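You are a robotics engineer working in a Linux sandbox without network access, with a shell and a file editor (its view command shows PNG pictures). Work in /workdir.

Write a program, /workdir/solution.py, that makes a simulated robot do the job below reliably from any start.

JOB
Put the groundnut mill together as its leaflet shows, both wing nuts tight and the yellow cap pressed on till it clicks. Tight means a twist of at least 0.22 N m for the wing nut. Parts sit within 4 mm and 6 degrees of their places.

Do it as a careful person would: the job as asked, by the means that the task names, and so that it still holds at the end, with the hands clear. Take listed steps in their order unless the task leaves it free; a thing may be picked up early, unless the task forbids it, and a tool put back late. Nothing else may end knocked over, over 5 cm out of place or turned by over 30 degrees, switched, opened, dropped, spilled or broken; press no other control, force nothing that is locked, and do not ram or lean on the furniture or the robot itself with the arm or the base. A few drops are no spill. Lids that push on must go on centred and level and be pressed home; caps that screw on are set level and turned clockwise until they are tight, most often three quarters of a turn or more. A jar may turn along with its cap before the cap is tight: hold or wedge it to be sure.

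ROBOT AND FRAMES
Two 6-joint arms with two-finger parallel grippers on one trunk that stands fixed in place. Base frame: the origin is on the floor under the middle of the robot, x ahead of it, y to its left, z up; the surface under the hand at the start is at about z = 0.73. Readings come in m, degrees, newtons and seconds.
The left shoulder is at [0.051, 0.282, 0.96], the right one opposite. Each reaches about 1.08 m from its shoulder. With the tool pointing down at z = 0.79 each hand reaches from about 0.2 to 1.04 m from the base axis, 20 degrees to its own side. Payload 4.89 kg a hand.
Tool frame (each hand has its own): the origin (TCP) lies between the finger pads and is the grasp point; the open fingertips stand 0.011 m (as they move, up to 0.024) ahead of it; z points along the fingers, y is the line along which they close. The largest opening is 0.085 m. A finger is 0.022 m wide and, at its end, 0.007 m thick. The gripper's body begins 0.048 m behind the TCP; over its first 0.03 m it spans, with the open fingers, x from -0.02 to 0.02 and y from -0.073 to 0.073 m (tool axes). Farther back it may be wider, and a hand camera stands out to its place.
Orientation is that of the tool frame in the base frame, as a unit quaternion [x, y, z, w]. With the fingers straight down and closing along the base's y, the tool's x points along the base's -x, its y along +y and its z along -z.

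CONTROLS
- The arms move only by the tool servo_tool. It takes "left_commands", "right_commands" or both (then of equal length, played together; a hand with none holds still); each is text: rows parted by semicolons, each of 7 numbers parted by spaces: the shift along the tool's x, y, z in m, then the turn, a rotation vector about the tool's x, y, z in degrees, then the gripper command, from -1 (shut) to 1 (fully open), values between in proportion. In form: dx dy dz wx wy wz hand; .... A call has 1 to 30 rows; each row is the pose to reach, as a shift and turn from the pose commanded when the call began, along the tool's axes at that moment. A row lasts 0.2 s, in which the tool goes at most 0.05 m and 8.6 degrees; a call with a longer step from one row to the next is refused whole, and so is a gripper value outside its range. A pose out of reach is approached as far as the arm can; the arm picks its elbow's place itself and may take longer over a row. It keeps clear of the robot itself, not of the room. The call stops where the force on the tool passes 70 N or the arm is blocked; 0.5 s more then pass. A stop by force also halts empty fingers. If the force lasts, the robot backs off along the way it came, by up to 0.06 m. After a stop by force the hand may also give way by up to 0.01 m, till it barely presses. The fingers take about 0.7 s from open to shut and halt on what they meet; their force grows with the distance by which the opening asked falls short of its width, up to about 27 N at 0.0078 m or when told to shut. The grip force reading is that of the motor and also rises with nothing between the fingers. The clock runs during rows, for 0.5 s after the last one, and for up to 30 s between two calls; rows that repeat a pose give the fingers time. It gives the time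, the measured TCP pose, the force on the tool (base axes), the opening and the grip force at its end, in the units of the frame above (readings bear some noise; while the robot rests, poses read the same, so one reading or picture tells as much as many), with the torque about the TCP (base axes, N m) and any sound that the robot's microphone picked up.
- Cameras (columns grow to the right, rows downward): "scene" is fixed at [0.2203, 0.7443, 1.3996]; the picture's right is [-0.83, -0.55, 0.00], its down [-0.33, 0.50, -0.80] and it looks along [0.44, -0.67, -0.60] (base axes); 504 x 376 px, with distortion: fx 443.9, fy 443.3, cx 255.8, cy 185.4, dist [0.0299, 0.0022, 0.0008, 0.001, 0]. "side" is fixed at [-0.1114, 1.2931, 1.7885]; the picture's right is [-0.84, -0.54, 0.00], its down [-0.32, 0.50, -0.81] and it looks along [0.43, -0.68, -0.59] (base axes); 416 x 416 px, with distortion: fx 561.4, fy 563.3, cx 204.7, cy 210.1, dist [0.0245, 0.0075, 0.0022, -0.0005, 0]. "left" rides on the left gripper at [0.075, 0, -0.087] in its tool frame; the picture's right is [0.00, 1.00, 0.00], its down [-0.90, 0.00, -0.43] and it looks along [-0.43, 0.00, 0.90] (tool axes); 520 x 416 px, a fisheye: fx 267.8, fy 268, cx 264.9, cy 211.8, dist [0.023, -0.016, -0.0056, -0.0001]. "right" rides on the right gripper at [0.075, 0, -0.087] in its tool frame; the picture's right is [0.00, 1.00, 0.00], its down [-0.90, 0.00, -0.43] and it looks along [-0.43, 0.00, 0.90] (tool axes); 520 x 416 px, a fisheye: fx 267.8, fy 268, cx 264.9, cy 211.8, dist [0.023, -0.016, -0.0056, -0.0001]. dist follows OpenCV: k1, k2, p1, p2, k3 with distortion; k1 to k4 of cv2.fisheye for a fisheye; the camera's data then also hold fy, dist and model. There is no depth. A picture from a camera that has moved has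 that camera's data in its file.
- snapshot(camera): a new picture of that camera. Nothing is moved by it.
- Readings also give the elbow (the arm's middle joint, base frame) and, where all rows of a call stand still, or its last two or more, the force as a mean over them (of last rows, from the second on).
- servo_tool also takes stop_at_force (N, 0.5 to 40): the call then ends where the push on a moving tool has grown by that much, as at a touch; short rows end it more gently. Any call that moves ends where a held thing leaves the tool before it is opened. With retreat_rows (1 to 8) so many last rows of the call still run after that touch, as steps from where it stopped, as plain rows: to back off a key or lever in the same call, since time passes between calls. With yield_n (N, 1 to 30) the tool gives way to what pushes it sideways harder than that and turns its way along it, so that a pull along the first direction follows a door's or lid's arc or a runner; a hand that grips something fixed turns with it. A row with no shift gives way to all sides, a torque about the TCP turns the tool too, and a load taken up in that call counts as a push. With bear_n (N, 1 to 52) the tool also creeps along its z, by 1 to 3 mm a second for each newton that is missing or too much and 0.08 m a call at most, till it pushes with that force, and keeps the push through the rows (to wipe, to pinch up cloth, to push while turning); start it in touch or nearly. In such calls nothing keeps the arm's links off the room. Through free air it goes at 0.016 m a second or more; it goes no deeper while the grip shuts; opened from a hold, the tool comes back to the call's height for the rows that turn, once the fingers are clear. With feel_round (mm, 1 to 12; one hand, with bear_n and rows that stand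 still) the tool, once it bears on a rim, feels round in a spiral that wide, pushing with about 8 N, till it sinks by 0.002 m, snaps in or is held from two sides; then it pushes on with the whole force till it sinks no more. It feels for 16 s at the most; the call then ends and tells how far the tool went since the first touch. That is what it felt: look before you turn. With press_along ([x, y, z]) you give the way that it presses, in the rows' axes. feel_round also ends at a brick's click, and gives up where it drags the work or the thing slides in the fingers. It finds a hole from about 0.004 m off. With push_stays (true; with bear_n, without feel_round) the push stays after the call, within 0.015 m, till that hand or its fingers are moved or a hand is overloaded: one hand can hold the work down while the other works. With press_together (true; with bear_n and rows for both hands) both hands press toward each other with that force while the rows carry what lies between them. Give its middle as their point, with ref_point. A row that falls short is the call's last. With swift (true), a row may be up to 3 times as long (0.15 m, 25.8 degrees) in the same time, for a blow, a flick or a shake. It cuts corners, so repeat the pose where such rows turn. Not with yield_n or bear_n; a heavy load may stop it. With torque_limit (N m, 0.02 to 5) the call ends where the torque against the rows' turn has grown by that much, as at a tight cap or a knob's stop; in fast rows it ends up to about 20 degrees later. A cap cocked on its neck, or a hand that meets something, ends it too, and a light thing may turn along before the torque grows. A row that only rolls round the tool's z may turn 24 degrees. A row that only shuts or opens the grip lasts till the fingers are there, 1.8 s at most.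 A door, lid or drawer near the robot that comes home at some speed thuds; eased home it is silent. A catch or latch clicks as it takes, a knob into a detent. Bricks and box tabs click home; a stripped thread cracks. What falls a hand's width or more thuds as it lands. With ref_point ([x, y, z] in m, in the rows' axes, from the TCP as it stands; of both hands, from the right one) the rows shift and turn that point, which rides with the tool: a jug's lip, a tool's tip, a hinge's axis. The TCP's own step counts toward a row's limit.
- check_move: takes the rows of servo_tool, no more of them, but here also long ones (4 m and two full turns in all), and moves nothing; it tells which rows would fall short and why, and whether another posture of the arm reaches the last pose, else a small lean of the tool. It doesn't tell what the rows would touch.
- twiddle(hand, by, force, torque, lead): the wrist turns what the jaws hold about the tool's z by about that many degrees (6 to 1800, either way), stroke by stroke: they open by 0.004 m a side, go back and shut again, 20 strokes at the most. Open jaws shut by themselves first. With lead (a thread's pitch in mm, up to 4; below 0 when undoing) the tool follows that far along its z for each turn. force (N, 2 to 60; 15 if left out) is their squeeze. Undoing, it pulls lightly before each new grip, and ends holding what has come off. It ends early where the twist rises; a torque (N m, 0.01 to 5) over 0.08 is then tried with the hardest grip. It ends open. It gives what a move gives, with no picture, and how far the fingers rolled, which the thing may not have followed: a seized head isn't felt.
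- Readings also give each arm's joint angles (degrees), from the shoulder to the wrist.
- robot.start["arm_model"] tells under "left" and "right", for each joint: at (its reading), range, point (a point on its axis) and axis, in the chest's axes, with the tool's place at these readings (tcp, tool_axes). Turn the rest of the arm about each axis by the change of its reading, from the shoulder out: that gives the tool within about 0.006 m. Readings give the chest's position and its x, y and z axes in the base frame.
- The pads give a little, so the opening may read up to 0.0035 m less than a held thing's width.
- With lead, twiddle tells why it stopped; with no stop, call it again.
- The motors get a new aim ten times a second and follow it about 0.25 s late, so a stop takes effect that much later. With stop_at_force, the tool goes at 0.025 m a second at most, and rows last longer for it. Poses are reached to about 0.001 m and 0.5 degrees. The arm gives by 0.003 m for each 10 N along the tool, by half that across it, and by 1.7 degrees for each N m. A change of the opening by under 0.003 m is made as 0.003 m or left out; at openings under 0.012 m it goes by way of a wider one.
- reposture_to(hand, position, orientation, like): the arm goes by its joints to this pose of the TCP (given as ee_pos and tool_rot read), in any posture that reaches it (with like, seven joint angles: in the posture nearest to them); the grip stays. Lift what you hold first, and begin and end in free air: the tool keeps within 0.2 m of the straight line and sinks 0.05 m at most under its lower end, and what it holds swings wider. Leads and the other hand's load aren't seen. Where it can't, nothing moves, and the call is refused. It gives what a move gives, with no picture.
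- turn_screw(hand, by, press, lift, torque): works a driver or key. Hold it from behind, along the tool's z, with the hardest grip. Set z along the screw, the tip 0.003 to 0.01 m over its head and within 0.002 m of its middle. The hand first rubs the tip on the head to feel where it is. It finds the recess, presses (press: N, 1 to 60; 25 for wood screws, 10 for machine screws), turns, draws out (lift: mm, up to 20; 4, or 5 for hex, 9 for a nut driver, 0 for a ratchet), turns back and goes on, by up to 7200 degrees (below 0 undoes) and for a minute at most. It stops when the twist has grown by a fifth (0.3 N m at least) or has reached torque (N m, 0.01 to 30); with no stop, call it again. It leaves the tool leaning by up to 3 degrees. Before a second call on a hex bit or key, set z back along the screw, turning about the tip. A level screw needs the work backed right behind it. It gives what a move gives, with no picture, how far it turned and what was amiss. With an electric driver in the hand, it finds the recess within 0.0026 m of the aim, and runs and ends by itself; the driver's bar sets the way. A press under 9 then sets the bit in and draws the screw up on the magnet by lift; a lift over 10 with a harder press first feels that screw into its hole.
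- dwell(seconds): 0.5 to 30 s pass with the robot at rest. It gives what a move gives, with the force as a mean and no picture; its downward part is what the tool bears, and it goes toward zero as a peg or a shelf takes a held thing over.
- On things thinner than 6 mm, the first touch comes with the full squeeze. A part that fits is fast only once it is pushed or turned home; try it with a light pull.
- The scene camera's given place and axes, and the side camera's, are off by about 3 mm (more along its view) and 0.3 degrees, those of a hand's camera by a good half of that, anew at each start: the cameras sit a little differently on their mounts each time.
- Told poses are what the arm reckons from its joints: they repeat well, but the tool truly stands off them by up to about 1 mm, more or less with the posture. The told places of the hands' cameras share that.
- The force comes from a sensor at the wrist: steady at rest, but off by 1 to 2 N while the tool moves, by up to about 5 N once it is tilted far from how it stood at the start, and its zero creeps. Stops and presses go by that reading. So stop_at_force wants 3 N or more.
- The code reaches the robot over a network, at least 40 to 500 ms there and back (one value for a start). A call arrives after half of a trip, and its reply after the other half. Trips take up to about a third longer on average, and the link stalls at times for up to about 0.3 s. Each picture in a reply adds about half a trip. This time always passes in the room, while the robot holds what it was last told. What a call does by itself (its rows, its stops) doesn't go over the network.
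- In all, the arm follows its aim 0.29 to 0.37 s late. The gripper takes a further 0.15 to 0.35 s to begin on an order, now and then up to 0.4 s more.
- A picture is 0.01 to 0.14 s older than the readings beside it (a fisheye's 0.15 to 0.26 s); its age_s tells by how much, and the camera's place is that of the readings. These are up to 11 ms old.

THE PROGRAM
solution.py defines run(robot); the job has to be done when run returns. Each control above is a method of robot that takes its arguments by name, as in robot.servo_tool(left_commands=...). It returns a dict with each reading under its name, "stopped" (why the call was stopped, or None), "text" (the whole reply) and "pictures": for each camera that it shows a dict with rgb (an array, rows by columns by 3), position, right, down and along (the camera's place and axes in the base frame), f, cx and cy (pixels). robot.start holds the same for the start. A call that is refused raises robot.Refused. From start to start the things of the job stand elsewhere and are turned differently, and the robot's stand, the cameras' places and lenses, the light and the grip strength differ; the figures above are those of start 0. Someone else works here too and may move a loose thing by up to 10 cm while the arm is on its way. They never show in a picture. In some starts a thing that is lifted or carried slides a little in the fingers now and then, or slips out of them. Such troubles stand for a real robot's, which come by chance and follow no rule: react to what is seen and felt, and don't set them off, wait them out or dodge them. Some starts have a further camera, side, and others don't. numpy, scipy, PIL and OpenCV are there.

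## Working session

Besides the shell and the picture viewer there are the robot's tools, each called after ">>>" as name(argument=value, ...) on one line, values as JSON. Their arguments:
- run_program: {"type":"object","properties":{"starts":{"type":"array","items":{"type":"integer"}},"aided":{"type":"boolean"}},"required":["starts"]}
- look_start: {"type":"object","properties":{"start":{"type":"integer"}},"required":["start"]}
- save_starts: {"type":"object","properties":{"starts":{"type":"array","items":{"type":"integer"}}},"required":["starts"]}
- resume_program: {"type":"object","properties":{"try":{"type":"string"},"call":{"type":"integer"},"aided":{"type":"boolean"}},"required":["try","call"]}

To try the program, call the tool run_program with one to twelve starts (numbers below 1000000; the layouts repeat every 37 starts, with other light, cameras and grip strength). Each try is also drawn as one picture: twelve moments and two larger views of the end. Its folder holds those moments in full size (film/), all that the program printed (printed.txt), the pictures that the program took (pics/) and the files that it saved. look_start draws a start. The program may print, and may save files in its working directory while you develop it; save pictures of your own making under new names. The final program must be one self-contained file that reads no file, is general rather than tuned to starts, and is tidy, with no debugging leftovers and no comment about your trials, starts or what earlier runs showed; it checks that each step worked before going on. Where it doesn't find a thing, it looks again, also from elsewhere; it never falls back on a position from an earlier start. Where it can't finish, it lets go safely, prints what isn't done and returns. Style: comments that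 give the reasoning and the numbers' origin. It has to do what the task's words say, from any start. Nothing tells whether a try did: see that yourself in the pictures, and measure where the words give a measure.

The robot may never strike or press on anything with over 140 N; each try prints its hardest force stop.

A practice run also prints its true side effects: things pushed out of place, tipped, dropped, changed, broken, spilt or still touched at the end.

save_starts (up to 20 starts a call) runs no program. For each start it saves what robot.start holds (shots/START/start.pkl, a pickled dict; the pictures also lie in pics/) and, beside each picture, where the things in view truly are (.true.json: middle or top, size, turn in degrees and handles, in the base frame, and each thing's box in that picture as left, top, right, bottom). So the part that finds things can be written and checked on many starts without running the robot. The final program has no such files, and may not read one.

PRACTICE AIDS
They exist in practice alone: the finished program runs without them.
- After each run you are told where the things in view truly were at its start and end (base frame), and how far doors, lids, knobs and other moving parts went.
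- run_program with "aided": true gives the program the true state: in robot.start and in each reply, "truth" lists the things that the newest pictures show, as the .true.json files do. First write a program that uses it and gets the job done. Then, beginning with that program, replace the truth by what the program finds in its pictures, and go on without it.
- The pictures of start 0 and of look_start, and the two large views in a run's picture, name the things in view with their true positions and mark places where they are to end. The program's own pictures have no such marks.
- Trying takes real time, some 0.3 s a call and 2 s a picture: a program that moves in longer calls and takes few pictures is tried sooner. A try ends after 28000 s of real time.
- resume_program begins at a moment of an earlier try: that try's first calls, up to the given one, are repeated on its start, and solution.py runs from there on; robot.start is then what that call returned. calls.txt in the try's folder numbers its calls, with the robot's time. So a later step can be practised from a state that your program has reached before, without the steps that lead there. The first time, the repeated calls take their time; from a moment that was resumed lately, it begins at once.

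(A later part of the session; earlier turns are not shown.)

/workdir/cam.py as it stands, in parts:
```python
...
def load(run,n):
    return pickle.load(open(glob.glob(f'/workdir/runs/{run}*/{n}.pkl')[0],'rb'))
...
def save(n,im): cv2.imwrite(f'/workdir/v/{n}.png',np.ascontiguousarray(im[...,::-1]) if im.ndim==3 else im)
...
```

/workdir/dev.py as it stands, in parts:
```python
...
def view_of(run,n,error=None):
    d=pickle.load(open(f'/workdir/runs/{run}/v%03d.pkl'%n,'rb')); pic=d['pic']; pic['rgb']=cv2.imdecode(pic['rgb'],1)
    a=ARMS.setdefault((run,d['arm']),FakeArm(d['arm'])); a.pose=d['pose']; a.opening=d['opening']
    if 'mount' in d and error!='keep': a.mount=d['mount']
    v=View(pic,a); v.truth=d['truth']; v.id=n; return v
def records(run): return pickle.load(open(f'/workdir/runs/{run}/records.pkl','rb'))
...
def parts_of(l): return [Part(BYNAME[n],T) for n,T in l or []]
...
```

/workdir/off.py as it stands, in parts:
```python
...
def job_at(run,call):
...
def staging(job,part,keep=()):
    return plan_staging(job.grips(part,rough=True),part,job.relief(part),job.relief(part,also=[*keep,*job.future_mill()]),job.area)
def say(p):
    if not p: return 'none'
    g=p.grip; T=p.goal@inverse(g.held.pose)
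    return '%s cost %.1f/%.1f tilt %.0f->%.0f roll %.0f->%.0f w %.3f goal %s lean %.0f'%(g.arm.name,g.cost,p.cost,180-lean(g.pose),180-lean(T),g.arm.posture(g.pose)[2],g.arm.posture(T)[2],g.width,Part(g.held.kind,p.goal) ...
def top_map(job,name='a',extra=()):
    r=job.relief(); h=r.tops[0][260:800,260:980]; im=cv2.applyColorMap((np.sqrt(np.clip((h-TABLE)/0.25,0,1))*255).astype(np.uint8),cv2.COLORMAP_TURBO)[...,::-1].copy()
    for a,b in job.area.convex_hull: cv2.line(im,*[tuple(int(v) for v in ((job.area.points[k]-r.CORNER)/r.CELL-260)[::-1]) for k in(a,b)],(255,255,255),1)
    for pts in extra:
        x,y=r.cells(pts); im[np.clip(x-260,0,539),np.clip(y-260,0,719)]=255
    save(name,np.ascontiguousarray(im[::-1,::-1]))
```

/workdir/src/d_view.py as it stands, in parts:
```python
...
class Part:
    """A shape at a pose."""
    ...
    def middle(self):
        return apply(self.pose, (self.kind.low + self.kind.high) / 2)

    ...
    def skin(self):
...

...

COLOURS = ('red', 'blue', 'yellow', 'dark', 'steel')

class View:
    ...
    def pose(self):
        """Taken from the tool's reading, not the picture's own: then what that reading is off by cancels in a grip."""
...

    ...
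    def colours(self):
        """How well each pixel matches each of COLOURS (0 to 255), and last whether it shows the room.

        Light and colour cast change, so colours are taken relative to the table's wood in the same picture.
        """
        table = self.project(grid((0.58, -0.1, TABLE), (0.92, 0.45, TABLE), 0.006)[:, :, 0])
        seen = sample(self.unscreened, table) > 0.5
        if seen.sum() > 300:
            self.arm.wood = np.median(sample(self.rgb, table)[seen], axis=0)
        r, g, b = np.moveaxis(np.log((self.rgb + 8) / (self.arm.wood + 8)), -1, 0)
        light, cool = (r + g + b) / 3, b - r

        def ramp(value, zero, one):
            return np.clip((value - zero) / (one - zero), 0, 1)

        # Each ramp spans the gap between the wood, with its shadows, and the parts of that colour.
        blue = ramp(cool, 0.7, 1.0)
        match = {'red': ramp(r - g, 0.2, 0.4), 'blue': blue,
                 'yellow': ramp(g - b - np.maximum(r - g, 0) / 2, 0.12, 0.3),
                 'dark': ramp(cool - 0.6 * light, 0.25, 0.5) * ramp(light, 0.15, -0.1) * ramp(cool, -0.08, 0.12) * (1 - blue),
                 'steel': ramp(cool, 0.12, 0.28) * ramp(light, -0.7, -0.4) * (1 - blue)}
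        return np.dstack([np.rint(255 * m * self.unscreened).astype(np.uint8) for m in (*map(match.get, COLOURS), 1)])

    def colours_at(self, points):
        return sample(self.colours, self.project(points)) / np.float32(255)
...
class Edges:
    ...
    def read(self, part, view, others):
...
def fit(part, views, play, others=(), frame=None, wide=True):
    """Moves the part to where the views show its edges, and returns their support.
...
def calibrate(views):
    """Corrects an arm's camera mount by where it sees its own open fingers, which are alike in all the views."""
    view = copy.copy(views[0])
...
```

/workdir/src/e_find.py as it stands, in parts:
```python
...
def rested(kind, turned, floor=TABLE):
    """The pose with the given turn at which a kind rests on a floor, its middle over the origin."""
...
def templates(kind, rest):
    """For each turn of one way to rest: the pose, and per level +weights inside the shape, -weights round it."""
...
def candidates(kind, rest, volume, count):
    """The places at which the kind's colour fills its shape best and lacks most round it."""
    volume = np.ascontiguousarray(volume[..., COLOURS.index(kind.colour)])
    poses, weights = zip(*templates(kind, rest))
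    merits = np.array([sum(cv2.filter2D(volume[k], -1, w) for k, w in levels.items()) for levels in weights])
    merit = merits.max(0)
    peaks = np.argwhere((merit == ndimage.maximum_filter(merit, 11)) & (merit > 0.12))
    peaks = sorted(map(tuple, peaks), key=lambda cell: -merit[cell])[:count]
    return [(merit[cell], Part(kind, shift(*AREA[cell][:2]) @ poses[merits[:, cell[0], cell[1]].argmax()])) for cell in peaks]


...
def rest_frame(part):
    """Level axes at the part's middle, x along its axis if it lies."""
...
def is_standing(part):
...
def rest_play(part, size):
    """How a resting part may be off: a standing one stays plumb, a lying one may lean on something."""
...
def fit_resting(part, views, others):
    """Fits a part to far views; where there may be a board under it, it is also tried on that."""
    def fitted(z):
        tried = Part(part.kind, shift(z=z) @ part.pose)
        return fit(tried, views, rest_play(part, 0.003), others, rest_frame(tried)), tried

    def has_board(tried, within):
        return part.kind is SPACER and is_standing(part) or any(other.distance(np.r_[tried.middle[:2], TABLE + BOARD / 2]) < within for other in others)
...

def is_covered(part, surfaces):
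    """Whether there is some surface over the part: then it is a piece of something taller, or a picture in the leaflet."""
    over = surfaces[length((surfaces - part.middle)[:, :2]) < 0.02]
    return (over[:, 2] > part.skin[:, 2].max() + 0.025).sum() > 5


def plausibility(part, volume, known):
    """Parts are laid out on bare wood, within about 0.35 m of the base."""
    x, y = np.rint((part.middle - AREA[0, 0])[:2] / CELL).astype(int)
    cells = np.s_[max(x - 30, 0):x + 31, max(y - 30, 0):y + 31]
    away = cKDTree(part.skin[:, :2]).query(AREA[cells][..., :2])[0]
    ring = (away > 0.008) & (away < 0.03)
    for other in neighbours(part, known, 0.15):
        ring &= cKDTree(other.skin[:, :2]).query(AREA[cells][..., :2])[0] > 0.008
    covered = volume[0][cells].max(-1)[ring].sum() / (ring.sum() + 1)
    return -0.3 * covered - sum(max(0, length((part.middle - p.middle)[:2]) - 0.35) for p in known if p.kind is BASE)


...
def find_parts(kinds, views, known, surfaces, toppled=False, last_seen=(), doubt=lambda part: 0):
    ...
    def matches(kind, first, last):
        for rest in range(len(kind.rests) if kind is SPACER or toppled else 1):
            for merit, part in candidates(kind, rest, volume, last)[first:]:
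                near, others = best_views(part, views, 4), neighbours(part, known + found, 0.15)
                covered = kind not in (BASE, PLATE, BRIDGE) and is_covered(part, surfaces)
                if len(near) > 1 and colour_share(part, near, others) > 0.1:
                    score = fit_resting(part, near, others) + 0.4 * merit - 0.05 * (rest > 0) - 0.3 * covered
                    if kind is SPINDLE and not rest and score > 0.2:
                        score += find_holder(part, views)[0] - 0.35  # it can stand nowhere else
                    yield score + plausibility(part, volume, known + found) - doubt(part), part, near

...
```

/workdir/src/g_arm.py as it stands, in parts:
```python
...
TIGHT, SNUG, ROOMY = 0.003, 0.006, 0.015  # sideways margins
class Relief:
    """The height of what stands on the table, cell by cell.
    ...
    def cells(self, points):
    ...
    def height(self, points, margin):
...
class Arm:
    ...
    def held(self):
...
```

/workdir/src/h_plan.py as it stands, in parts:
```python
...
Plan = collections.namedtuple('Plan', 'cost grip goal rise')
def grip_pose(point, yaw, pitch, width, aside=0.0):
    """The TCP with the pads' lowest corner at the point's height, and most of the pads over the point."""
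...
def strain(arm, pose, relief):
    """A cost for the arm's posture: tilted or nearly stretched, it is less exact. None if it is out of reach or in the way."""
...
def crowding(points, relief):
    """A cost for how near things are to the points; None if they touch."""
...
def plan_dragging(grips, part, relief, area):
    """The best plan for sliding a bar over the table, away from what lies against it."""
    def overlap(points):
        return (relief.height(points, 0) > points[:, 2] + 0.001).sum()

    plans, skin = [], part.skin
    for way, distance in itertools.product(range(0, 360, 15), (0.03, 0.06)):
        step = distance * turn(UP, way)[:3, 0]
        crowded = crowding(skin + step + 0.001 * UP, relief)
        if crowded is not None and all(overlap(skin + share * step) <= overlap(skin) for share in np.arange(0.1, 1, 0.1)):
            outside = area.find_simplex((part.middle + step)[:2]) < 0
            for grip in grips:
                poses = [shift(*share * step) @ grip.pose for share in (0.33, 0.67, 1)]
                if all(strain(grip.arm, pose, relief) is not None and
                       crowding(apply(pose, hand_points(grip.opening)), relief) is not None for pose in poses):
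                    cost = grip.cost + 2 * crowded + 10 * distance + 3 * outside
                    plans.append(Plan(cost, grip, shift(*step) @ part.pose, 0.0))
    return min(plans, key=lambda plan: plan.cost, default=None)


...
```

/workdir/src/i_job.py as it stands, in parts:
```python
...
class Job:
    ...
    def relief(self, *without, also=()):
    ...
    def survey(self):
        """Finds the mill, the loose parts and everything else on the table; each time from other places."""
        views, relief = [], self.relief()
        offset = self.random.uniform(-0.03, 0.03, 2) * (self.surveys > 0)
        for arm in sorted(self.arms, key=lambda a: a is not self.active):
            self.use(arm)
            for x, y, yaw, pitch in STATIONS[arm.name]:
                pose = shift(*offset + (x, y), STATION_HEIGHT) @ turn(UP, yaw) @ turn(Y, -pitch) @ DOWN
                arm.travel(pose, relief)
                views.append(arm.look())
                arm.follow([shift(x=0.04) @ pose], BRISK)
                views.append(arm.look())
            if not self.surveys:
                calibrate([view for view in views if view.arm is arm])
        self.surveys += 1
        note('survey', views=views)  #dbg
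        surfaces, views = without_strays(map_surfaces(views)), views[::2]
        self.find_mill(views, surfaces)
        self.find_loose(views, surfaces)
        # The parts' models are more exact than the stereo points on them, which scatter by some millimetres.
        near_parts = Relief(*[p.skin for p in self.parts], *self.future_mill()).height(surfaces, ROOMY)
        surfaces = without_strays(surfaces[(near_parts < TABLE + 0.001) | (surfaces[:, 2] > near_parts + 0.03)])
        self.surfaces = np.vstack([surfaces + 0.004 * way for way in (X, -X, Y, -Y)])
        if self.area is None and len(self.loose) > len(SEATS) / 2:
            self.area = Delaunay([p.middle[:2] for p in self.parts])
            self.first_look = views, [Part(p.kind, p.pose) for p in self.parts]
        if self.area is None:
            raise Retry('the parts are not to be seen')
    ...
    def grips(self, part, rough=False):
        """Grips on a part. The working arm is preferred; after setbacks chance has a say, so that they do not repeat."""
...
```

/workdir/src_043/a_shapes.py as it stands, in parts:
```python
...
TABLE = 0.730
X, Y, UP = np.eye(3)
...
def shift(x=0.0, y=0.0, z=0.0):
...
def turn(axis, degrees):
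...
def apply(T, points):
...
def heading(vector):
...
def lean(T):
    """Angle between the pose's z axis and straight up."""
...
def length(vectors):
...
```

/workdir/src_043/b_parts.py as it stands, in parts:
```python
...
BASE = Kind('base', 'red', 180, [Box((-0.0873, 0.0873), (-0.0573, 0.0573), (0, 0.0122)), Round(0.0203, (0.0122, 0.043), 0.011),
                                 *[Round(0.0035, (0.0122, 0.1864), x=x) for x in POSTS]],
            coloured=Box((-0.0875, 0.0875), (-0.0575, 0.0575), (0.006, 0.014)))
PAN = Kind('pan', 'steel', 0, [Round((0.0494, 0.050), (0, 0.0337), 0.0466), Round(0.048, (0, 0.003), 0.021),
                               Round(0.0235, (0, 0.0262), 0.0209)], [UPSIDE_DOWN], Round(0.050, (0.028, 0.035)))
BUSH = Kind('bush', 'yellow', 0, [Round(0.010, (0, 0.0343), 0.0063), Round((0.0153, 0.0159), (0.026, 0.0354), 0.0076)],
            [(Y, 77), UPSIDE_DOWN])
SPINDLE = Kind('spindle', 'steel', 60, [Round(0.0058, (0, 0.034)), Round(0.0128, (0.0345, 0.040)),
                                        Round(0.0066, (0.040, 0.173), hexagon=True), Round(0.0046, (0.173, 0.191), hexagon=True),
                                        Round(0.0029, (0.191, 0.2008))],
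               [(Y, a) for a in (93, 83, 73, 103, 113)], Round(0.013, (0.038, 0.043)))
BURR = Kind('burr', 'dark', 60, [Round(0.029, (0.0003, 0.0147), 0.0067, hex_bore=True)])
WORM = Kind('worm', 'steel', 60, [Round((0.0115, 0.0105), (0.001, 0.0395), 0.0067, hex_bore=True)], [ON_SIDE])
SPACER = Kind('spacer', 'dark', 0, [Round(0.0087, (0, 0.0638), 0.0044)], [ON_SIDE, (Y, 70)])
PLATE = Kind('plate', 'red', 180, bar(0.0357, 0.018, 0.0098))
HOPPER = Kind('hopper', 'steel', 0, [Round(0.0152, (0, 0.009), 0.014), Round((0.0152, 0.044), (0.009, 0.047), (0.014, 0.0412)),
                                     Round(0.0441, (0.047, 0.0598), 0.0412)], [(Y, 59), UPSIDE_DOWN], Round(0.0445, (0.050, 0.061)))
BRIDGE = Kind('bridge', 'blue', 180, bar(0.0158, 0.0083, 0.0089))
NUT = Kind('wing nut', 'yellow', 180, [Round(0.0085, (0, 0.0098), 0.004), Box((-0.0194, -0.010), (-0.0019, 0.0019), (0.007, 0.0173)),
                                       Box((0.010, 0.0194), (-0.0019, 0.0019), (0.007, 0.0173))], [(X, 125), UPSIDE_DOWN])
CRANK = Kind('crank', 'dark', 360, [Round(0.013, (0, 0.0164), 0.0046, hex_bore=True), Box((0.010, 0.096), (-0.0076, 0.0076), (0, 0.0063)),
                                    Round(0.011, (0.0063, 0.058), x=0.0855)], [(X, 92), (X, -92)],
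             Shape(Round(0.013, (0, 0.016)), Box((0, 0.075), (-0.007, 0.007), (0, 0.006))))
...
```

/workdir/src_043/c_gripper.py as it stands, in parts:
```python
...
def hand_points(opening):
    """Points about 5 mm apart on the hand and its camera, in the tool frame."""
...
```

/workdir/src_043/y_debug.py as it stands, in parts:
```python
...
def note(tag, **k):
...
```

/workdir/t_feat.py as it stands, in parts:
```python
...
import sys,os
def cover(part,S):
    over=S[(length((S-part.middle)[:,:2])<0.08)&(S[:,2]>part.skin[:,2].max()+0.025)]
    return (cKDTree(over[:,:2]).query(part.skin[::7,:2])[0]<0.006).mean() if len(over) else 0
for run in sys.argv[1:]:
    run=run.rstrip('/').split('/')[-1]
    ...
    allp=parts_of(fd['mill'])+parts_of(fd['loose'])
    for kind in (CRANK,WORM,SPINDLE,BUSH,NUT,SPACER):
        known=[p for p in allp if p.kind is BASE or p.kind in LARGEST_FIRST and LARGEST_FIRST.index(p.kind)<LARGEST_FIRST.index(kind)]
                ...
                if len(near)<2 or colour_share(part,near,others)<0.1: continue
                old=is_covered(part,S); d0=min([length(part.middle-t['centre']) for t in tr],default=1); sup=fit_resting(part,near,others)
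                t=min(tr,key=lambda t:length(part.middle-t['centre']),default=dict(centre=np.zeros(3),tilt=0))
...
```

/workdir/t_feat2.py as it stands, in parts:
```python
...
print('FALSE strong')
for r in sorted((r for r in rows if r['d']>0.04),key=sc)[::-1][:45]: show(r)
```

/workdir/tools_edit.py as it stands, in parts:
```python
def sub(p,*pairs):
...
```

View /workdir/v/a.png

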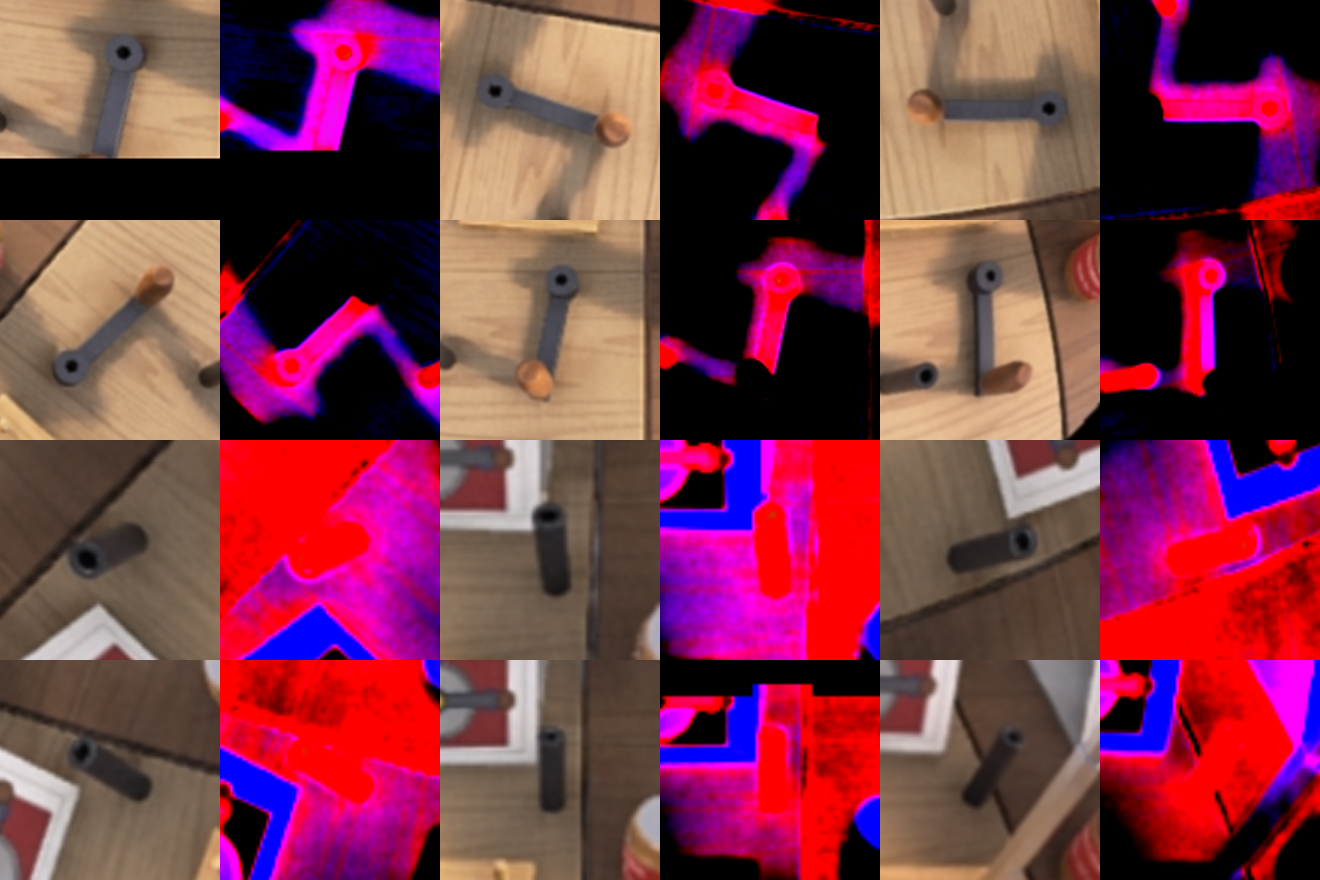

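```bash
cd /workdir; cat > e1.py <<'EOF'
from tools_edit import sub
sub('d_view.py',
("COLOURS = ('red', 'blue', 'yellow', 'dark', 'steel')","COLOURS = ('dark', 'steel', 'dark in shade', 'steel in shade', 'red', 'blue', 'yellow')"),
("""        # Each ramp spans the gap between the wood, with its shadows, and the parts of that colour.
""","""        # Each ramp spans the gap between the wood and the parts of that colour. Wood in deep shade can pass for
        # dark or steel, so these have a second ramp, further out.
"""),
("""                 'steel': ramp(cool, 0.12, 0.28) * ramp(light, -0.7, -0.4) * (1 - blue)}
""","""                 'steel': ramp(cool, 0.12, 0.28) * ramp(light, -0.7, -0.4) * (1 - blue)}
        match['dark in shade'] = match['dark'] * ramp(cool - 0.6 * light, 0.5, 0.8)
        match['steel in shade'] = match['steel'] * ramp(cool, 0.27, 0.42)
"""))
sub('e_find.py',
('''    volume = np.ascontiguousarray(volume[..., COLOURS.index(kind.colour)])
    poses, weights = zip(*templates(kind, rest))
    merits = np.array([sum(cv2.filter2D(volume[k], -1, w) for k, w in levels.items()) for levels in weights])
''','''    volumes = [np.ascontiguousarray(volume[..., k]) for k, colour in enumerate(COLOURS) if colour.startswith(kind.colour)]
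    poses, weights = zip(*templates(kind, rest))
    merits = np.array([np.max([sum(cv2.filter2D(v[k], -1, w) for k, w in levels.items()) for v in volumes], axis=0) for levels in weights])
'''),
('''    def fitted(z):
        tried = Part(part.kind, shift(z=z) @ part.pose)
        return fit(tried, views, rest_play(part, 0.003), others, rest_frame(tried)), tried
''','''    def fitted(z):
        """The wide search can stray onto a shadow's edge, so the pose that the colour gives is also just refined."""
        tries = [(Part(part.kind, shift(z=z) @ part.pose), wide) for wide in (True, False)]
        return max(((fit(p, views, rest_play(p, 0.003), others, rest_frame(p), wide), p) for p, wide in tries), key=lambda f: f[0])
'''),
('''def is_covered(part, surfaces):
    """Whether there is some surface over the part: then it is a piece of something taller, or a picture in the leaflet."""
    over = surfaces[length((surfaces - part.middle)[:, :2]) < 0.02]
    return (over[:, 2] > part.skin[:, 2].max() + 0.025).sum() > 5
''','''def cover(part, surfaces):
    """The share of a part that has some surface over it, as a piece of something taller or a picture in the leaflet has."""
    over = surfaces[surfaces[:, 2] > part.skin[:, 2].max() + 0.025]
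    return (cKDTree(over[:, :2]).query(part.skin[::7, :2], distance_upper_bound=0.006)[0] < 1).mean()
'''),
('''                covered = kind not in (BASE, PLATE, BRIDGE) and is_covered(part, surfaces)
''','''                covered = 0 if kind in (BASE, PLATE, BRIDGE) else np.clip(3 * cover(part, surfaces) - 0.3, 0, 1)
'''),
('''volume[0][cells].max(-1)[ring]''','''volume[0][cells][..., COLOURS.index('dark in shade'):].max(-1)[ring]'''))
EOF
python3 e1.py; python3 - <<'EOF'
s=open('/workdir/t_feat.py').read()
a=s.index('def cover'); b=s.index('for run in')
s=s[:a]+s[b:]
s=s.replace('old=is_covered(part,S)','old=0').replace('(CRANK,WORM,SPINDLE,BUSH,NUT,SPACER)','(HOPPER,PAN,BURR,CRANK,WORM,SPINDLE,NUT,SPACER)').replace('vol,22)','vol,16 if kind in(SPINDLE,SPACER) else 6)')
open('/workdir/t_feat.py','w').write(s)
EOF
export OMP_NUM_THREADS=1 OPENBLAS_NUM_THREADS=1; rm /tmp/feat_*; tac o0.txt | timeout 570 xargs -P2 -n4 python3 t_feat.py 2>&1 | tail -3; ls /tmp/feat_* | wc -l; sed -i 's/\[:45\]/[:12]/; s/if r\[.d.\]>0.04)/if r["d"]>0.04 and r["kind"] in K)/' t_feat2.py; python3 - <<'EOF'
s=open('/workdir/t_feat2.py').read()
s=s.replace("for r in sorted((r","for K in (('spacer',),('crank','burr'),('worm','pan','hopper')):\n  for r in sorted((r").replace('[:12]','[:7]')
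open('/workdir/t_feat2.py','w').write(s)
EOF
python3 t_feat2.py
```

```text
31
TRUE weak/covered/off
413 spacer 0 rank 2 [ 0.939 -0.233  0.762] d0 2 d 4 S 0.59 merit 0.35 sup 0.54 pl -0.01 cs 0.53 cover 0.00 
416 spindle 0 rank 6 [ 0.825 -0.146  0.842] d0 3 d 1 S 0.32 merit 0.49 sup 0.34 pl -0.08 cs 0.40 cover 0.00 
423 spacer 1 rank 0 [ 0.82  -0.247  0.738] d0 2 d 2 S 0.49 merit 0.62 sup 0.36 pl -0.06 cs 0.89 cover 0.19 
425 spacer 1 rank 0 [0.475 0.007 0.74 ] d0 4 d 2 S 0.71 merit 0.56 sup 0.57 pl -0.03 cs 0.89 cover 0.10 
427 spindle 0 rank 13 [ 0.885 -0.135  0.842] d0 4 d 2 S 0.26 merit 0.33 sup 0.42 pl -0.13 cs 0.34 cover 0.00 
427 spacer 0 rank 15 [ 0.895 -0.09   0.774] d0 15 d 0 S 0.39 merit 0.18 sup 0.64 pl -0.07 cs 0.34 cover 0.00 
FALSE strong
377 spacer 1 rank 2 [0.993 0.021 0.732] d0 31 d 40 S 0.47 merit 0.37 sup 0.39 pl -0.01 cs 0.64 cover 0.48 
430 spacer 1 rank 4 [0.858 0.039 0.74 ] d0 144 d 144 S 0.36 merit 0.34 sup 0.30 pl -0.02 cs 0.58 cover 0.00 
425 spacer 0 rank 3 [0.719 0.572 0.762] d0 445 d 442 S 0.32 merit 0.28 sup 0.34 pl -0.07 cs 0.49 cover 0.90 
t30 spacer 0 rank 11 [0.76  0.629 0.774] d0 279 d 273 S 0.32 merit 0.19 sup 0.40 pl -0.08 cs 0.46 cover 0.00 
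t32 spacer 2 rank 0 [0.91  0.557 0.748] d0 774 d 779 S 0.31 merit 0.38 sup 0.46 pl -0.25 cs 0.77 cover 0.25 
423 spacer 2 rank 4 [ 1.017 -0.318  0.754] d0 210 d 210 S 0.31 merit 0.28 sup 0.37 pl -0.12 cs 0.66 cover 0.00 
430 spacer 0 rank 6 [0.703 0.527 0.774] d0 260 d 253 S 0.31 merit 0.22 sup 0.35 pl -0.04 cs 0.45 cover 0.00 
408 crank 0 rank 2 [0.668 0.236 0.759] d0 246 d 247 S 0.51 merit 0.46 sup 0.33 pl -0.00 cs 0.71 cover 0.00 
375 crank 0 rank 1 [0.634 0.101 0.759] d0 97 d 103 S 0.47 merit 0.62 sup 0.25 pl -0.02 cs 0.66 cover 0.00 
422 crank 0 rank 1 [0.724 0.001 0.759] d0 232 d 230 S 0.47 merit 0.59 sup 0.26 pl -0.02 cs 0.70 cover 0.00 
375 crank 0 rank 2 [0.653 0.125 0.759] d0 127 d 126 S 0.46 merit 0.60 sup 0.24 pl -0.01 cs 0.70 cover 0.00 
427 crank 0 rank 2 [ 0.743 -0.095  0.759] d0 47 d 47 S 0.44 merit 0.42 sup 0.30 pl -0.03 cs 0.67 cover 0.00 
425 crank 0 rank 1 [0.463 0.007 0.759] d0 118 d 118 S 0.44 merit 0.56 sup 0.24 pl -0.03 cs 0.79 cover 0.00 
424 crank 0 rank 1 [0.595 0.141 0.759] d0 83 d 83 S 0.43 merit 0.46 sup 0.27 pl -0.02 cs 0.70 cover 0.00 
378 worm 0 rank 1 [ 1.055 -0.106  0.749] d0 414 d 413 S 0.51 merit 0.39 sup 0.40 pl -0.05 cs 0.83 cover 0.00 
428 hopper 0 rank 1 [0.983 0.297 0.76 ] d0 220 d 218 S 0.49 merit 0.40 sup 0.41 pl -0.08 cs 0.82 cover 0.00 
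t27 worm 0 rank 1 [ 0.961 -0.086  0.749] d0 478 d 476 S 0.48 merit 0.44 sup 0.37 pl -0.07 cs 0.97 cover 0.00 
t31 worm 0 rank 1 [ 0.958 -0.085  0.749] d0 642 d 645 S 0.48 merit 0.43 sup 0.37 pl -0.06 cs 0.97 cover 0.03 
426 worm 0 rank 1 [ 0.983 -0.119  0.749] d0 198 d 199 S 0.48 merit 0.45 sup 0.36 pl -0.05 cs 0.96 cover 0.00 
t32 hopper 0 rank 3 [0.783 0.254 0.76 ] d0 188 d 188 S 0.48 merit 0.38 sup 0.39 pl -0.06 cs 0.79 cover 0.00 
377 hopper 0 rank 1 [0.882 0.288 0.76 ] d0 139 d 138 S 0.48 merit 0.41 sup 0.38 pl -0.07 cs 0.79 cover 0.00 
```

```bash
cd /workdir; export OMP_NUM_THREADS=1 OPENBLAS_NUM_THREADS=1; echo 043_start423 043_start427 043_start430 041_start416 | xargs -P2 -n2 python3 t_reg.py; grep STEP runs/043_start423/log.txt | awk '{print $3,$4,$5,$6}' | tr '\n' ';'; cat > t_p.py <<'EOF'
from off import *
job=job_at('043_start426',266)
plate=[p for p in job.loose if p.kind is PLATE][0]; bridge=[p for p in job.loose if p.kind is BRIDGE][0]
for b in (plate,bridge):
    t=time.time(); G=job.grips(b,rough=True); p=plan_dragging(G,b,job.relief(b),job.area); print(len(G),b.middle,say(p),time.time()-t)
job=job_at('043_start423',54)
job.loose=job.loose[:-1]
sp=Part(SPACER,shift(0.8195,-0.2475)@rested(SPACER,turn(UP,28)@turn(Y,90))); job.loose.append(sp)
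near=Relief(sp.skin).height(job.surfaces,SNUG)>TABLE
print((near).sum(),job.surfaces[near].round(3)[:20])
job.surfaces=job.surfaces[~(near&(job.surfaces[:,2]<0.76))]
G=job.grips(sp,rough=True); print(len(G),[(round(g.cost,1),round(180-lean(g.pose)),g.width,g.held.pose[:3,3].round(3)) for g in sorted(G,key=lambda g:g.cost)[:5]])
top_map(job)
EOF
python3 t_p.py
```

```text
043_start430 16 23s lastspacer 0.69/0.36 
043_start423 16 23s lastspacer 0.41/0.35  spacer(e2 s0.41/0.35)
041_start416 16 24s lastspacer 0.64/0.25 
043_start427 16 37s lastspacer 0.39/0.28  spindle(e2 s0.36/0.23) spacer(e0 s0.39/0.28)
0 survey 0 bush;53 advance 0 bush;81 advance 1 pan;101 advance 2 spindle;119 recover 2 spindle;171 advance 2 spindle;198 advance 3 burr;218 advance 4 worm;226 recover 4 worm;278 advance 4 worm;283 recover 4 worm;335 advance 4 worm;361 advance 5 spacer;371 recover 5 spacer;423 advance 5 spacer;448 advance 6 spacer;469 advance 7 plate;494 advance 8 hopper;519 advance 9 spacer;539 advance 10 spacer;539 recover 10 spacer;595 advance 10 spacer;595 recover 10 spacer;654 advance 10 spacer;659 recover 10 spacer;711 advance 10 spacer;711 recover 10 spacer;768 advance 10 spacer;768 recover 10 spacer;827 advance 10 spacer;827 recover 10 spacer;886 advance 10 spacer;886 recover 10 spacer;946 advance 10 spacer;97 [0.5858 0.1553 0.7356] right cost 0.3/0.6 tilt 0->0 roll -135->-134 w 0.026 goal [0.6158 0.1553 0.7356] lean 0 3.818589687347412
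135 [0.5309 0.1361 0.7356] right cost 0.2/3.5 tilt 0->0 roll 74->72 w 0.026 goal [0.5159 0.1621 0.7356] lean 0 5.805607795715332Traceback (most recent call last):
  File "/workdir/t_p.py", line 6, in <module>
    job=job_at('043_start423',54)
  File "/workdir/off.py", line 4, in job_at
    S=pickle.load(open(f'/workdir/runs/{run}/states.pkl','rb'))[call]
      ~~~~~~~~~~~~~~~~~~~~~~~~~~~~~~~~~~~~~~~~~~~~~~~~~~~~~~~~~^^^^^^
KeyError: 54
```

```bash
cd /workdir; cat > e1.py <<'EOF'
from tools_edit import sub
sub('h_plan.py',
('''    plans, skin = [], part.skin
''','''    def can_follow(grip, step):
        poses = [shift(*share * step) @ grip.pose for share in (0.33, 0.67, 1)]
        return all(None not in (strain(grip.arm, pose, relief), crowding(apply(pose, hand_points(grip.opening)), relief)) for pose in poses)

    plans, skin, grips = [], part.skin, sorted(grips, key=lambda g: g.cost)
'''),
('''            outside = area.find_simplex((part.middle + step)[:2]) < 0
            for grip in grips:
                poses = [shift(*share * step) @ grip.pose for share in (0.33, 0.67, 1)]
                if all(strain(grip.arm, pose, relief) is not None and
                       crowding(apply(pose, hand_points(grip.opening)), relief) is not None for pose in poses):
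                    cost = grip.cost + 2 * crowded + 10 * distance + 3 * outside
                    plans.append(Plan(cost, grip, shift(*step) @ part.pose, 0.0))
''','''            grip = next((grip for grip in grips if can_follow(grip, step)), None)
            outside = area.find_simplex((part.middle + step)[:2]) < 0
            if grip:
                plans.append(Plan(grip.cost + 2 * crowded + 10 * distance + 3 * outside, grip, shift(*step) @ part.pose, 0.0))
'''))
EOF
python3 e1.py; sed -i "s/'043_start423',54/'043_start423',53/" t_p.py; python3 t_p.py
```

```text
97 [0.5858 0.1553 0.7356] right cost 0.3/0.6 tilt 0->0 roll -135->-134 w 0.026 goal [0.6158 0.1553 0.7356] lean 0 0.3102700710296631
135 [0.5309 0.1361 0.7356] right cost 0.2/3.5 tilt 0->0 roll 74->72 w 0.026 goal [0.5159 0.1621 0.7356] lean 0 0.2900197505950928
615 [[ 0.782 -0.258  0.759]
 [ 0.78  -0.255  0.763]
 [ 0.782 -0.254  0.787]
 [ 0.781 -0.255  0.792]
 [ 0.782 -0.252  0.748]
 [ 0.783 -0.25   0.768]
 [ 0.783 -0.251  0.792]
 [ 0.782 -0.251  0.795]
 [ 0.787 -0.265  0.78 ]
 [ 0.786 -0.262  0.749]
 [ 0.784 -0.26   0.751]
 [ 0.784 -0.26   0.758]
 [ 0.785 -0.264  0.765]
 [ 0.785 -0.261  0.77 ]
 [ 0.789 -0.264  0.78 ]
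 [ 0.785 -0.264  0.784]
 [ 0.786 -0.262  0.788]
 [ 0.784 -0.262  0.797]
 [ 0.785 -0.253  0.747]
 [ 0.788 -0.256  0.754]]
0 []
```

```bash
cd /workdir; cat > e1.py <<'EOF'
from tools_edit import sub
sub('i_job.py',
('''        note('survey', views=views)  #dbg
        surfaces, views =''','''        note('survey', views=views)  #dbg
        self.take_stock(views)

    def take_stock(self, views):
        surfaces, views ='''),
('''        """Finds the mill, the loose parts and everything else on the table; each time from other places."""
''','''        """Looks over the table with both hands, each time from other places. The views come in pairs, for stereo."""
'''),
('''    def take_stock(self, views):
''','''    def take_stock(self, views):
        """Finds the mill, the loose parts and everything else on the table."""
'''))
EOF
python3 e1.py; cat >> off.py <<'EOF'
def first_job(run):
    job=job_at(run,0); sv=[r for r in records(run) if r['tag']=='survey'][0]
    V=[view_of(run,n,'keep') for n in sv['views']]
    for name in ('left','right'): calibrate([v for v in V if v.arm.name==name])
    job.surveys=1; job.take_stock(V); job.active=job.arms[1]; return job
def zoom_map(job,centre,name='a',extra=(),half=0.1):
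    r=job.relief(); c=r.cells(np.array([centre])); n=int(half/r.CELL); x,y=c[0][0],c[1][0]
    h=r.tops[0][x-n:x+n,y-n:y+n]; im=cv2.applyColorMap((np.sqrt(np.clip((h-TABLE)/0.15,0,1))*255).astype(np.uint8),cv2.COLORMAP_TURBO)[...,::-1].copy()
    im=cv2.resize(im,None,fx=5,fy=5,interpolation=cv2.INTER_NEAREST)
    for pts in extra:
        for p in pts: cv2.circle(im,tuple(int(v) for v in (((p[:2]-r.CORNER)/r.CELL-(x-n,y-n))*5)[::-1]),1,(255,255,255),-1)
    save(name,np.ascontiguousarray(im[::-1,::-1]))
EOF
cat > t_p.py <<'EOF'
from off import *
job=first_job('043_start423')
sp=[p for p in job.loose if p.kind is SPACER and not is_standing(p)][0]; print(sp.middle,heading(sp.pose[:3,2]),[p.middle for p in job.hemmed_in])
G=job.grips(sp,rough=True); print(len(G),[(round(g.cost,1),round(180-lean(g.pose)),g.width,g.held.pose[:3,3].round(3)) for g in sorted(G,key=lambda g:g.cost)[:5]])
print(say(staging(job,sp)))
zoom_map(job,sp.middle,extra=[sp.skin[::9]])
pickle.dump((job.surfaces,[(p.kind.name,p.pose) for p in job.loose]),open('/tmp/j423.pkl','wb'))
EOF
python3 t_p.py
```

```text
[ 0.8202 -0.2471  0.7378] 116.04323483973108 []
0 []
none
```

View /workdir/v/a.png

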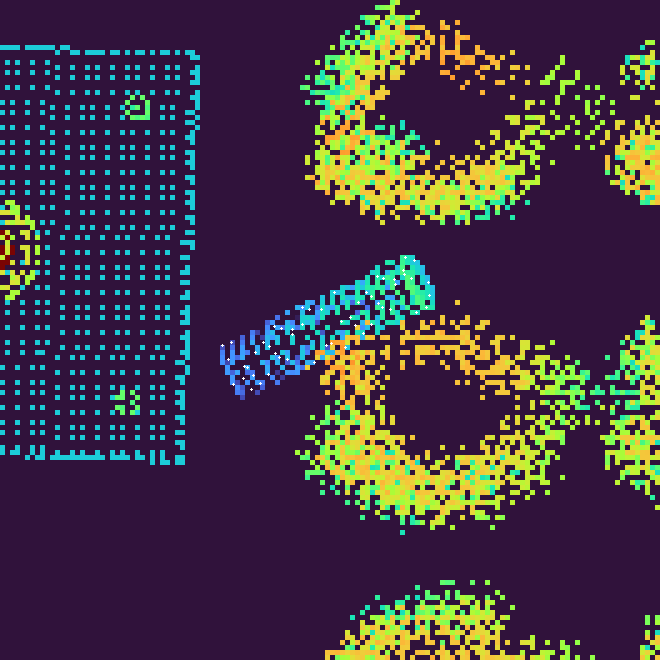

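```bash
cd /workdir; cat src/c_gripper.py | sed -n 1,77p; cat > t_p.py <<'EOF'
from off import *
job=job_at('043_start423',53); S,L=pickle.load(open('/tmp/j423.pkl','rb')); job.surfaces=S; job.loose=parts_of(L)
sp=[p for p in job.loose if p.kind is SPACER and not is_standing(p)][0]; print(lean(sp.pose))
sp.pose=shift(*sp.middle[:2])@rested(SPACER,turn(UP,heading(sp.pose[:3,2]))@turn(Y,90))
r=job.relief(sp)
for z in (0.048,0.054,0.059,0.064):
  for gap in (0.007,0.004):
    out=[]
    for pitch in (0,15,-15,30,-30,45,-45):
        x,y,zz=apply(sp.pose,(0,0,z)); T=grip_pose((x,y,TABLE+0.002),heading(sp.pose[:3,2]),pitch,0.018)
        P=apply(T,hand_points(round(0.018+2*gap,3))); h=r.height(P,TIGHT)-P[:,2]; bad=h>-0.0005
        out.append('%d:%d%s'%(pitch,bad.sum(),'' if not bad.any() else '(z%.0f-%.0f)'%(1e3*(P[bad,2].min()-TABLE),1e3*(P[bad,2].max()-TABLE))))
    print(z,gap,*out)
EOF
python3 t_p.py
```

```text
# ---------------------------------------------------------------------------------------- gripper

OPEN = 0.085
PALM = 0.048  # from the TCP back to the gripper's body
PAD = 0.011  # half a finger's width
CAMERA = Box((-0.056, 0.098), (-0.017, 0.017), (-0.116, -0.08))  # with its bracket
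SIGHT = np.linspace((0.075, 0, -0.087), (0, 0, 0.01), 40)  # from the lens to the fingertips
DOWN = turn(Y, 180)


def fingertip(opening):
    """How far the tips stand ahead of the TCP: they swing on 57.5 mm links, from 11 mm open to 24 mm shut."""
    return np.sqrt(0.0575 ** 2 - (opening / 2 - 0.0057) ** 2) - 0.0333


class Link:
    """A finger link: a flat bar with round ends between two (y, z) points."""

    def __init__(self, a, b, radius, half_width):
        self.a, self.b, self.radius, self.half_width = np.array(a), np.array(b), radius, half_width
        self.low = np.r_[-half_width, np.minimum(a, b) - radius]
        self.high = np.r_[half_width, np.maximum(a, b) + radius]

    def distance(self, points):
        p, along = points[..., 1:] - self.a, self.b - self.a
        side = length(p - np.clip(p @ along / (along @ along), 0, 1)[..., None] * along) - self.radius
        end = abs(points[..., 0]) - self.half_width
        return np.hypot(np.maximum(side, 0), np.maximum(end, 0)) + np.minimum(np.maximum(side, end), 0)


def gripper(opening):
    """The hand in the tool frame, without its camera; sizes from the task's text and the hand's own pictures."""
    tip, face = fingertip(opening), opening / 2
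    swing = np.arcsin(0.0368 / 0.0575) - np.arcsin((face - 0.0057) / 0.0575)
    knuckle = np.array([face + 0.0078, tip - 0.048])
    back = knuckle + (0.018, -0.0035)
    elbow = np.array([0.0306, -0.0837]) + 0.0318 * np.array([np.cos(swing - 0.13), np.sin(swing - 0.13)])
    solids = [Box((-0.02, 0.02), (-0.03, 0.03), (-0.1, -PALM)), Round(0.038, (-0.15, -0.078))]
    for side in (-1, 1):
        m = np.array([side, 1])
        solids += [Box((-0.011, 0.011), sorted(side * np.array([face, face + 0.007])), (tip - 0.0375, tip)),
                   Link(m * (face + 0.007, tip - 0.012), m * knuckle, 0.005, 0.007),
                   Link(m * knuckle, m * back, 0.006, 0.008),
                   Link(m * (0.0135, -0.0772), m * knuckle, 0.006, 0.02),
                   Link(m * elbow, m * back, 0.006, 0.014),
                   Link(m * (0.0306, -0.0837), m * elbow, 0.007, 0.014)]
    return Shape(*solids)


@functools.cache
def hand_points(opening):
    """Points about 5 mm apart on the hand and its camera, in the tool frame."""
    points = []
    for solid in (*gripper(opening).solids, CAMERA):
        axes = [np.linspace(a, b, 2 + int((b - a) / 0.005)) for a, b in zip(solid.low, solid.high)]
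        block = np.stack(np.meshgrid(*axes), -1).reshape(-1, 3)
        points.append(block[abs(solid.distance(block) + 0.0015) < 0.0025])
    return np.vstack(points)


class FingerEdges:
    """The edges of the wide open fingers that the hand's own camera shows, in the tool frame."""
    ENDS = np.array([[(0.0113, 0.0491, -0.0235), (0.0113, 0.0491, 0.0065)], [(0.0113, 0.0440, -0.0235), (0.0113, 0.0440, 0.0065)],
                     [(0.0108, 0.0440, 0.0079), (0.0108, 0.0490, 0.0079)], [(0.0113, 0.0450, -0.0269), (0.0113, 0.0490, -0.0269)],
                     [(0.0063, 0.0425, 0.0105), (-0.0057, 0.0425, 0.0105)], [(-0.0107, 0.0426, 0.0035), (-0.0107, 0.0426, -0.0175)]])

    def edges(self, eye):
        ends = np.vstack([self.ENDS, self.ENDS * (1, -1, 1)])
        return np.vstack([np.linspace(a, b, 10) for a, b in ends]), np.repeat(unit(ends[:, 1] - ends[:, 0]), 10, axis=0)

    def hides(self, points, eye):
        return np.zeros(len(points), bool)


FINGER_EDGES = FingerEdges()
108.16450911488606
0.048 0.007 0:363(z3-79) 15:496(z3-76) -15:176(z4-66) 30:710(z3-78) -30:105(z3-89) 45:1077(z3-75) -45:165(z3-92)
0.048 0.004 0:308(z2-79) 15:440(z2-79) -15:141(z5-66) 30:633(z2-78) -30:76(z7-88) 45:1014(z6-74) -45:131(z5-88)
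0.054 0.007 0:203(z3-79) 15:378(z3-78) -15:76(z6-66) 30:610(z3-78) -30:77(z7-93) 45:1044(z6-76) -45:140(z6-92)
0.054 0.004 0:155(z2-79) 15:308(z2-79) -15:48(z6-62) 30:545(z2-78) -30:51(z7-93) 45:957(z6-75) -45:105(z12-91)
0.059 0.007 0:110(z3-79) 15:270(z3-78) -15:39(z3-56) 30:513(z9-78) -30:76(z3-96) 45:992(z9-76) -45:116(z9-92)
0.059 0.004 0:74(z2-79) 15:211(z7-78) -15:19(z2-53) 30:448(z9-78) -30:54(z6-95) 45:906(z8-75) -45:94(z9-91)
0.064 0.007 0:52(z3-65) 15:184(z5-77) -15:26(z3-28) 30:406(z5-78) -30:92(z3-98) 45:955(z3-79) -45:95(z3-92)
0.064 0.004 0:42(z2-69) 15:141(z5-77) -15:18(z2-11) 30:348(z7-78) -30:72(z2-97) 45:861(z5-79) -45:75(z6-91)
```

```bash
cd /workdir; cat > t_p.py <<'EOF'
from off import *
job=job_at('043_start423',53); S,L=pickle.load(open('/tmp/j423.pkl','rb')); job.surfaces=S[:len(S)//4]-0.004*X; job.loose=parts_of(L)
sp=[p for p in job.loose if p.kind is SPACER and not is_standing(p)][0]
sp.pose=shift(0.8192,-0.2478)@rested(SPACER,turn(UP,118)@turn(Y,90))
r=job.relief(sp)
for z in (0.054,0.059,0.064):
 for dy in (0,-15,15):
  for gap in (0.004,):
    out=[]
    for pitch in (0,-8,-15,-22,-30):
        x,y,zz=apply(sp.pose,(0,0,z)); T=grip_pose((x,y,TABLE+0.002),heading(sp.pose[:3,2])+dy,pitch,0.018)
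        P=apply(T,hand_points(round(0.018+2*gap+0.003*(dy!=0),3))); h=r.height(P,TIGHT)-P[:,2]; bad=h>-0.0005
        out.append('%d:%d%s'%(pitch,bad.sum(),'' if not bad.any() else '(z%.0f-%.0f)'%(1e3*(P[bad,2].min()-TABLE),1e3*(P[bad,2].max()-TABLE))))
    print(z,dy,gap,*out)
T=grip_pose((*apply(sp.pose,(0,0,0.059))[:2],TABLE+0.002),heading(sp.pose[:3,2]),-15,0.018); P=apply(T,hand_points(0.026))
zoom_map(job,sp.middle,extra=[P[P[:,2]<TABLE+0.07]])
EOF
python3 t_p.py
```

```text
0.054 0 0.004 0:95(z2-79) -8:34(z9-66) -15:15(z8-58) -22:13(z9-28) -30:28(z9-93)
0.054 -15 0.004 0:36(z3-79) -8:12(z6-58) -15:7(z8-23) -22:7(z11-24) -30:6(z11-22)
0.054 15 0.004 0:235(z3-79) -8:154(z3-69) -15:100(z3-65) -22:65(z6-63) -30:43(z9-58)
0.059 0 0.004 0:41(z2-69) -8:15(z2-61) -15:8(z2-18) -22:9(z7-95) -30:33(z10-93)
0.059 -15 0.004 0:10(z3-55) -8:1(z12-12) -15:1(z8-8) -22:1(z11-11) -30:2(z14-92)
0.059 15 0.004 0:144(z3-79) -8:92(z3-65) -15:51(z3-66) -22:31(z3-63) -30:22(z3-37)
0.064 0 0.004 0:30(z2-63) -8:20(z2-12) -15:16(z2-11) -22:31(z2-96) -30:48(z2-97)
0.064 -15 0.004 0:19(z3-55) -8:12(z3-12) -15:10(z3-12) -22:7(z3-11) -30:18(z7-95)
0.064 15 0.004 0:108(z3-69) -8:53(z3-65) -15:32(z3-57) -22:25(z3-20) -30:20(z3-22)
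```

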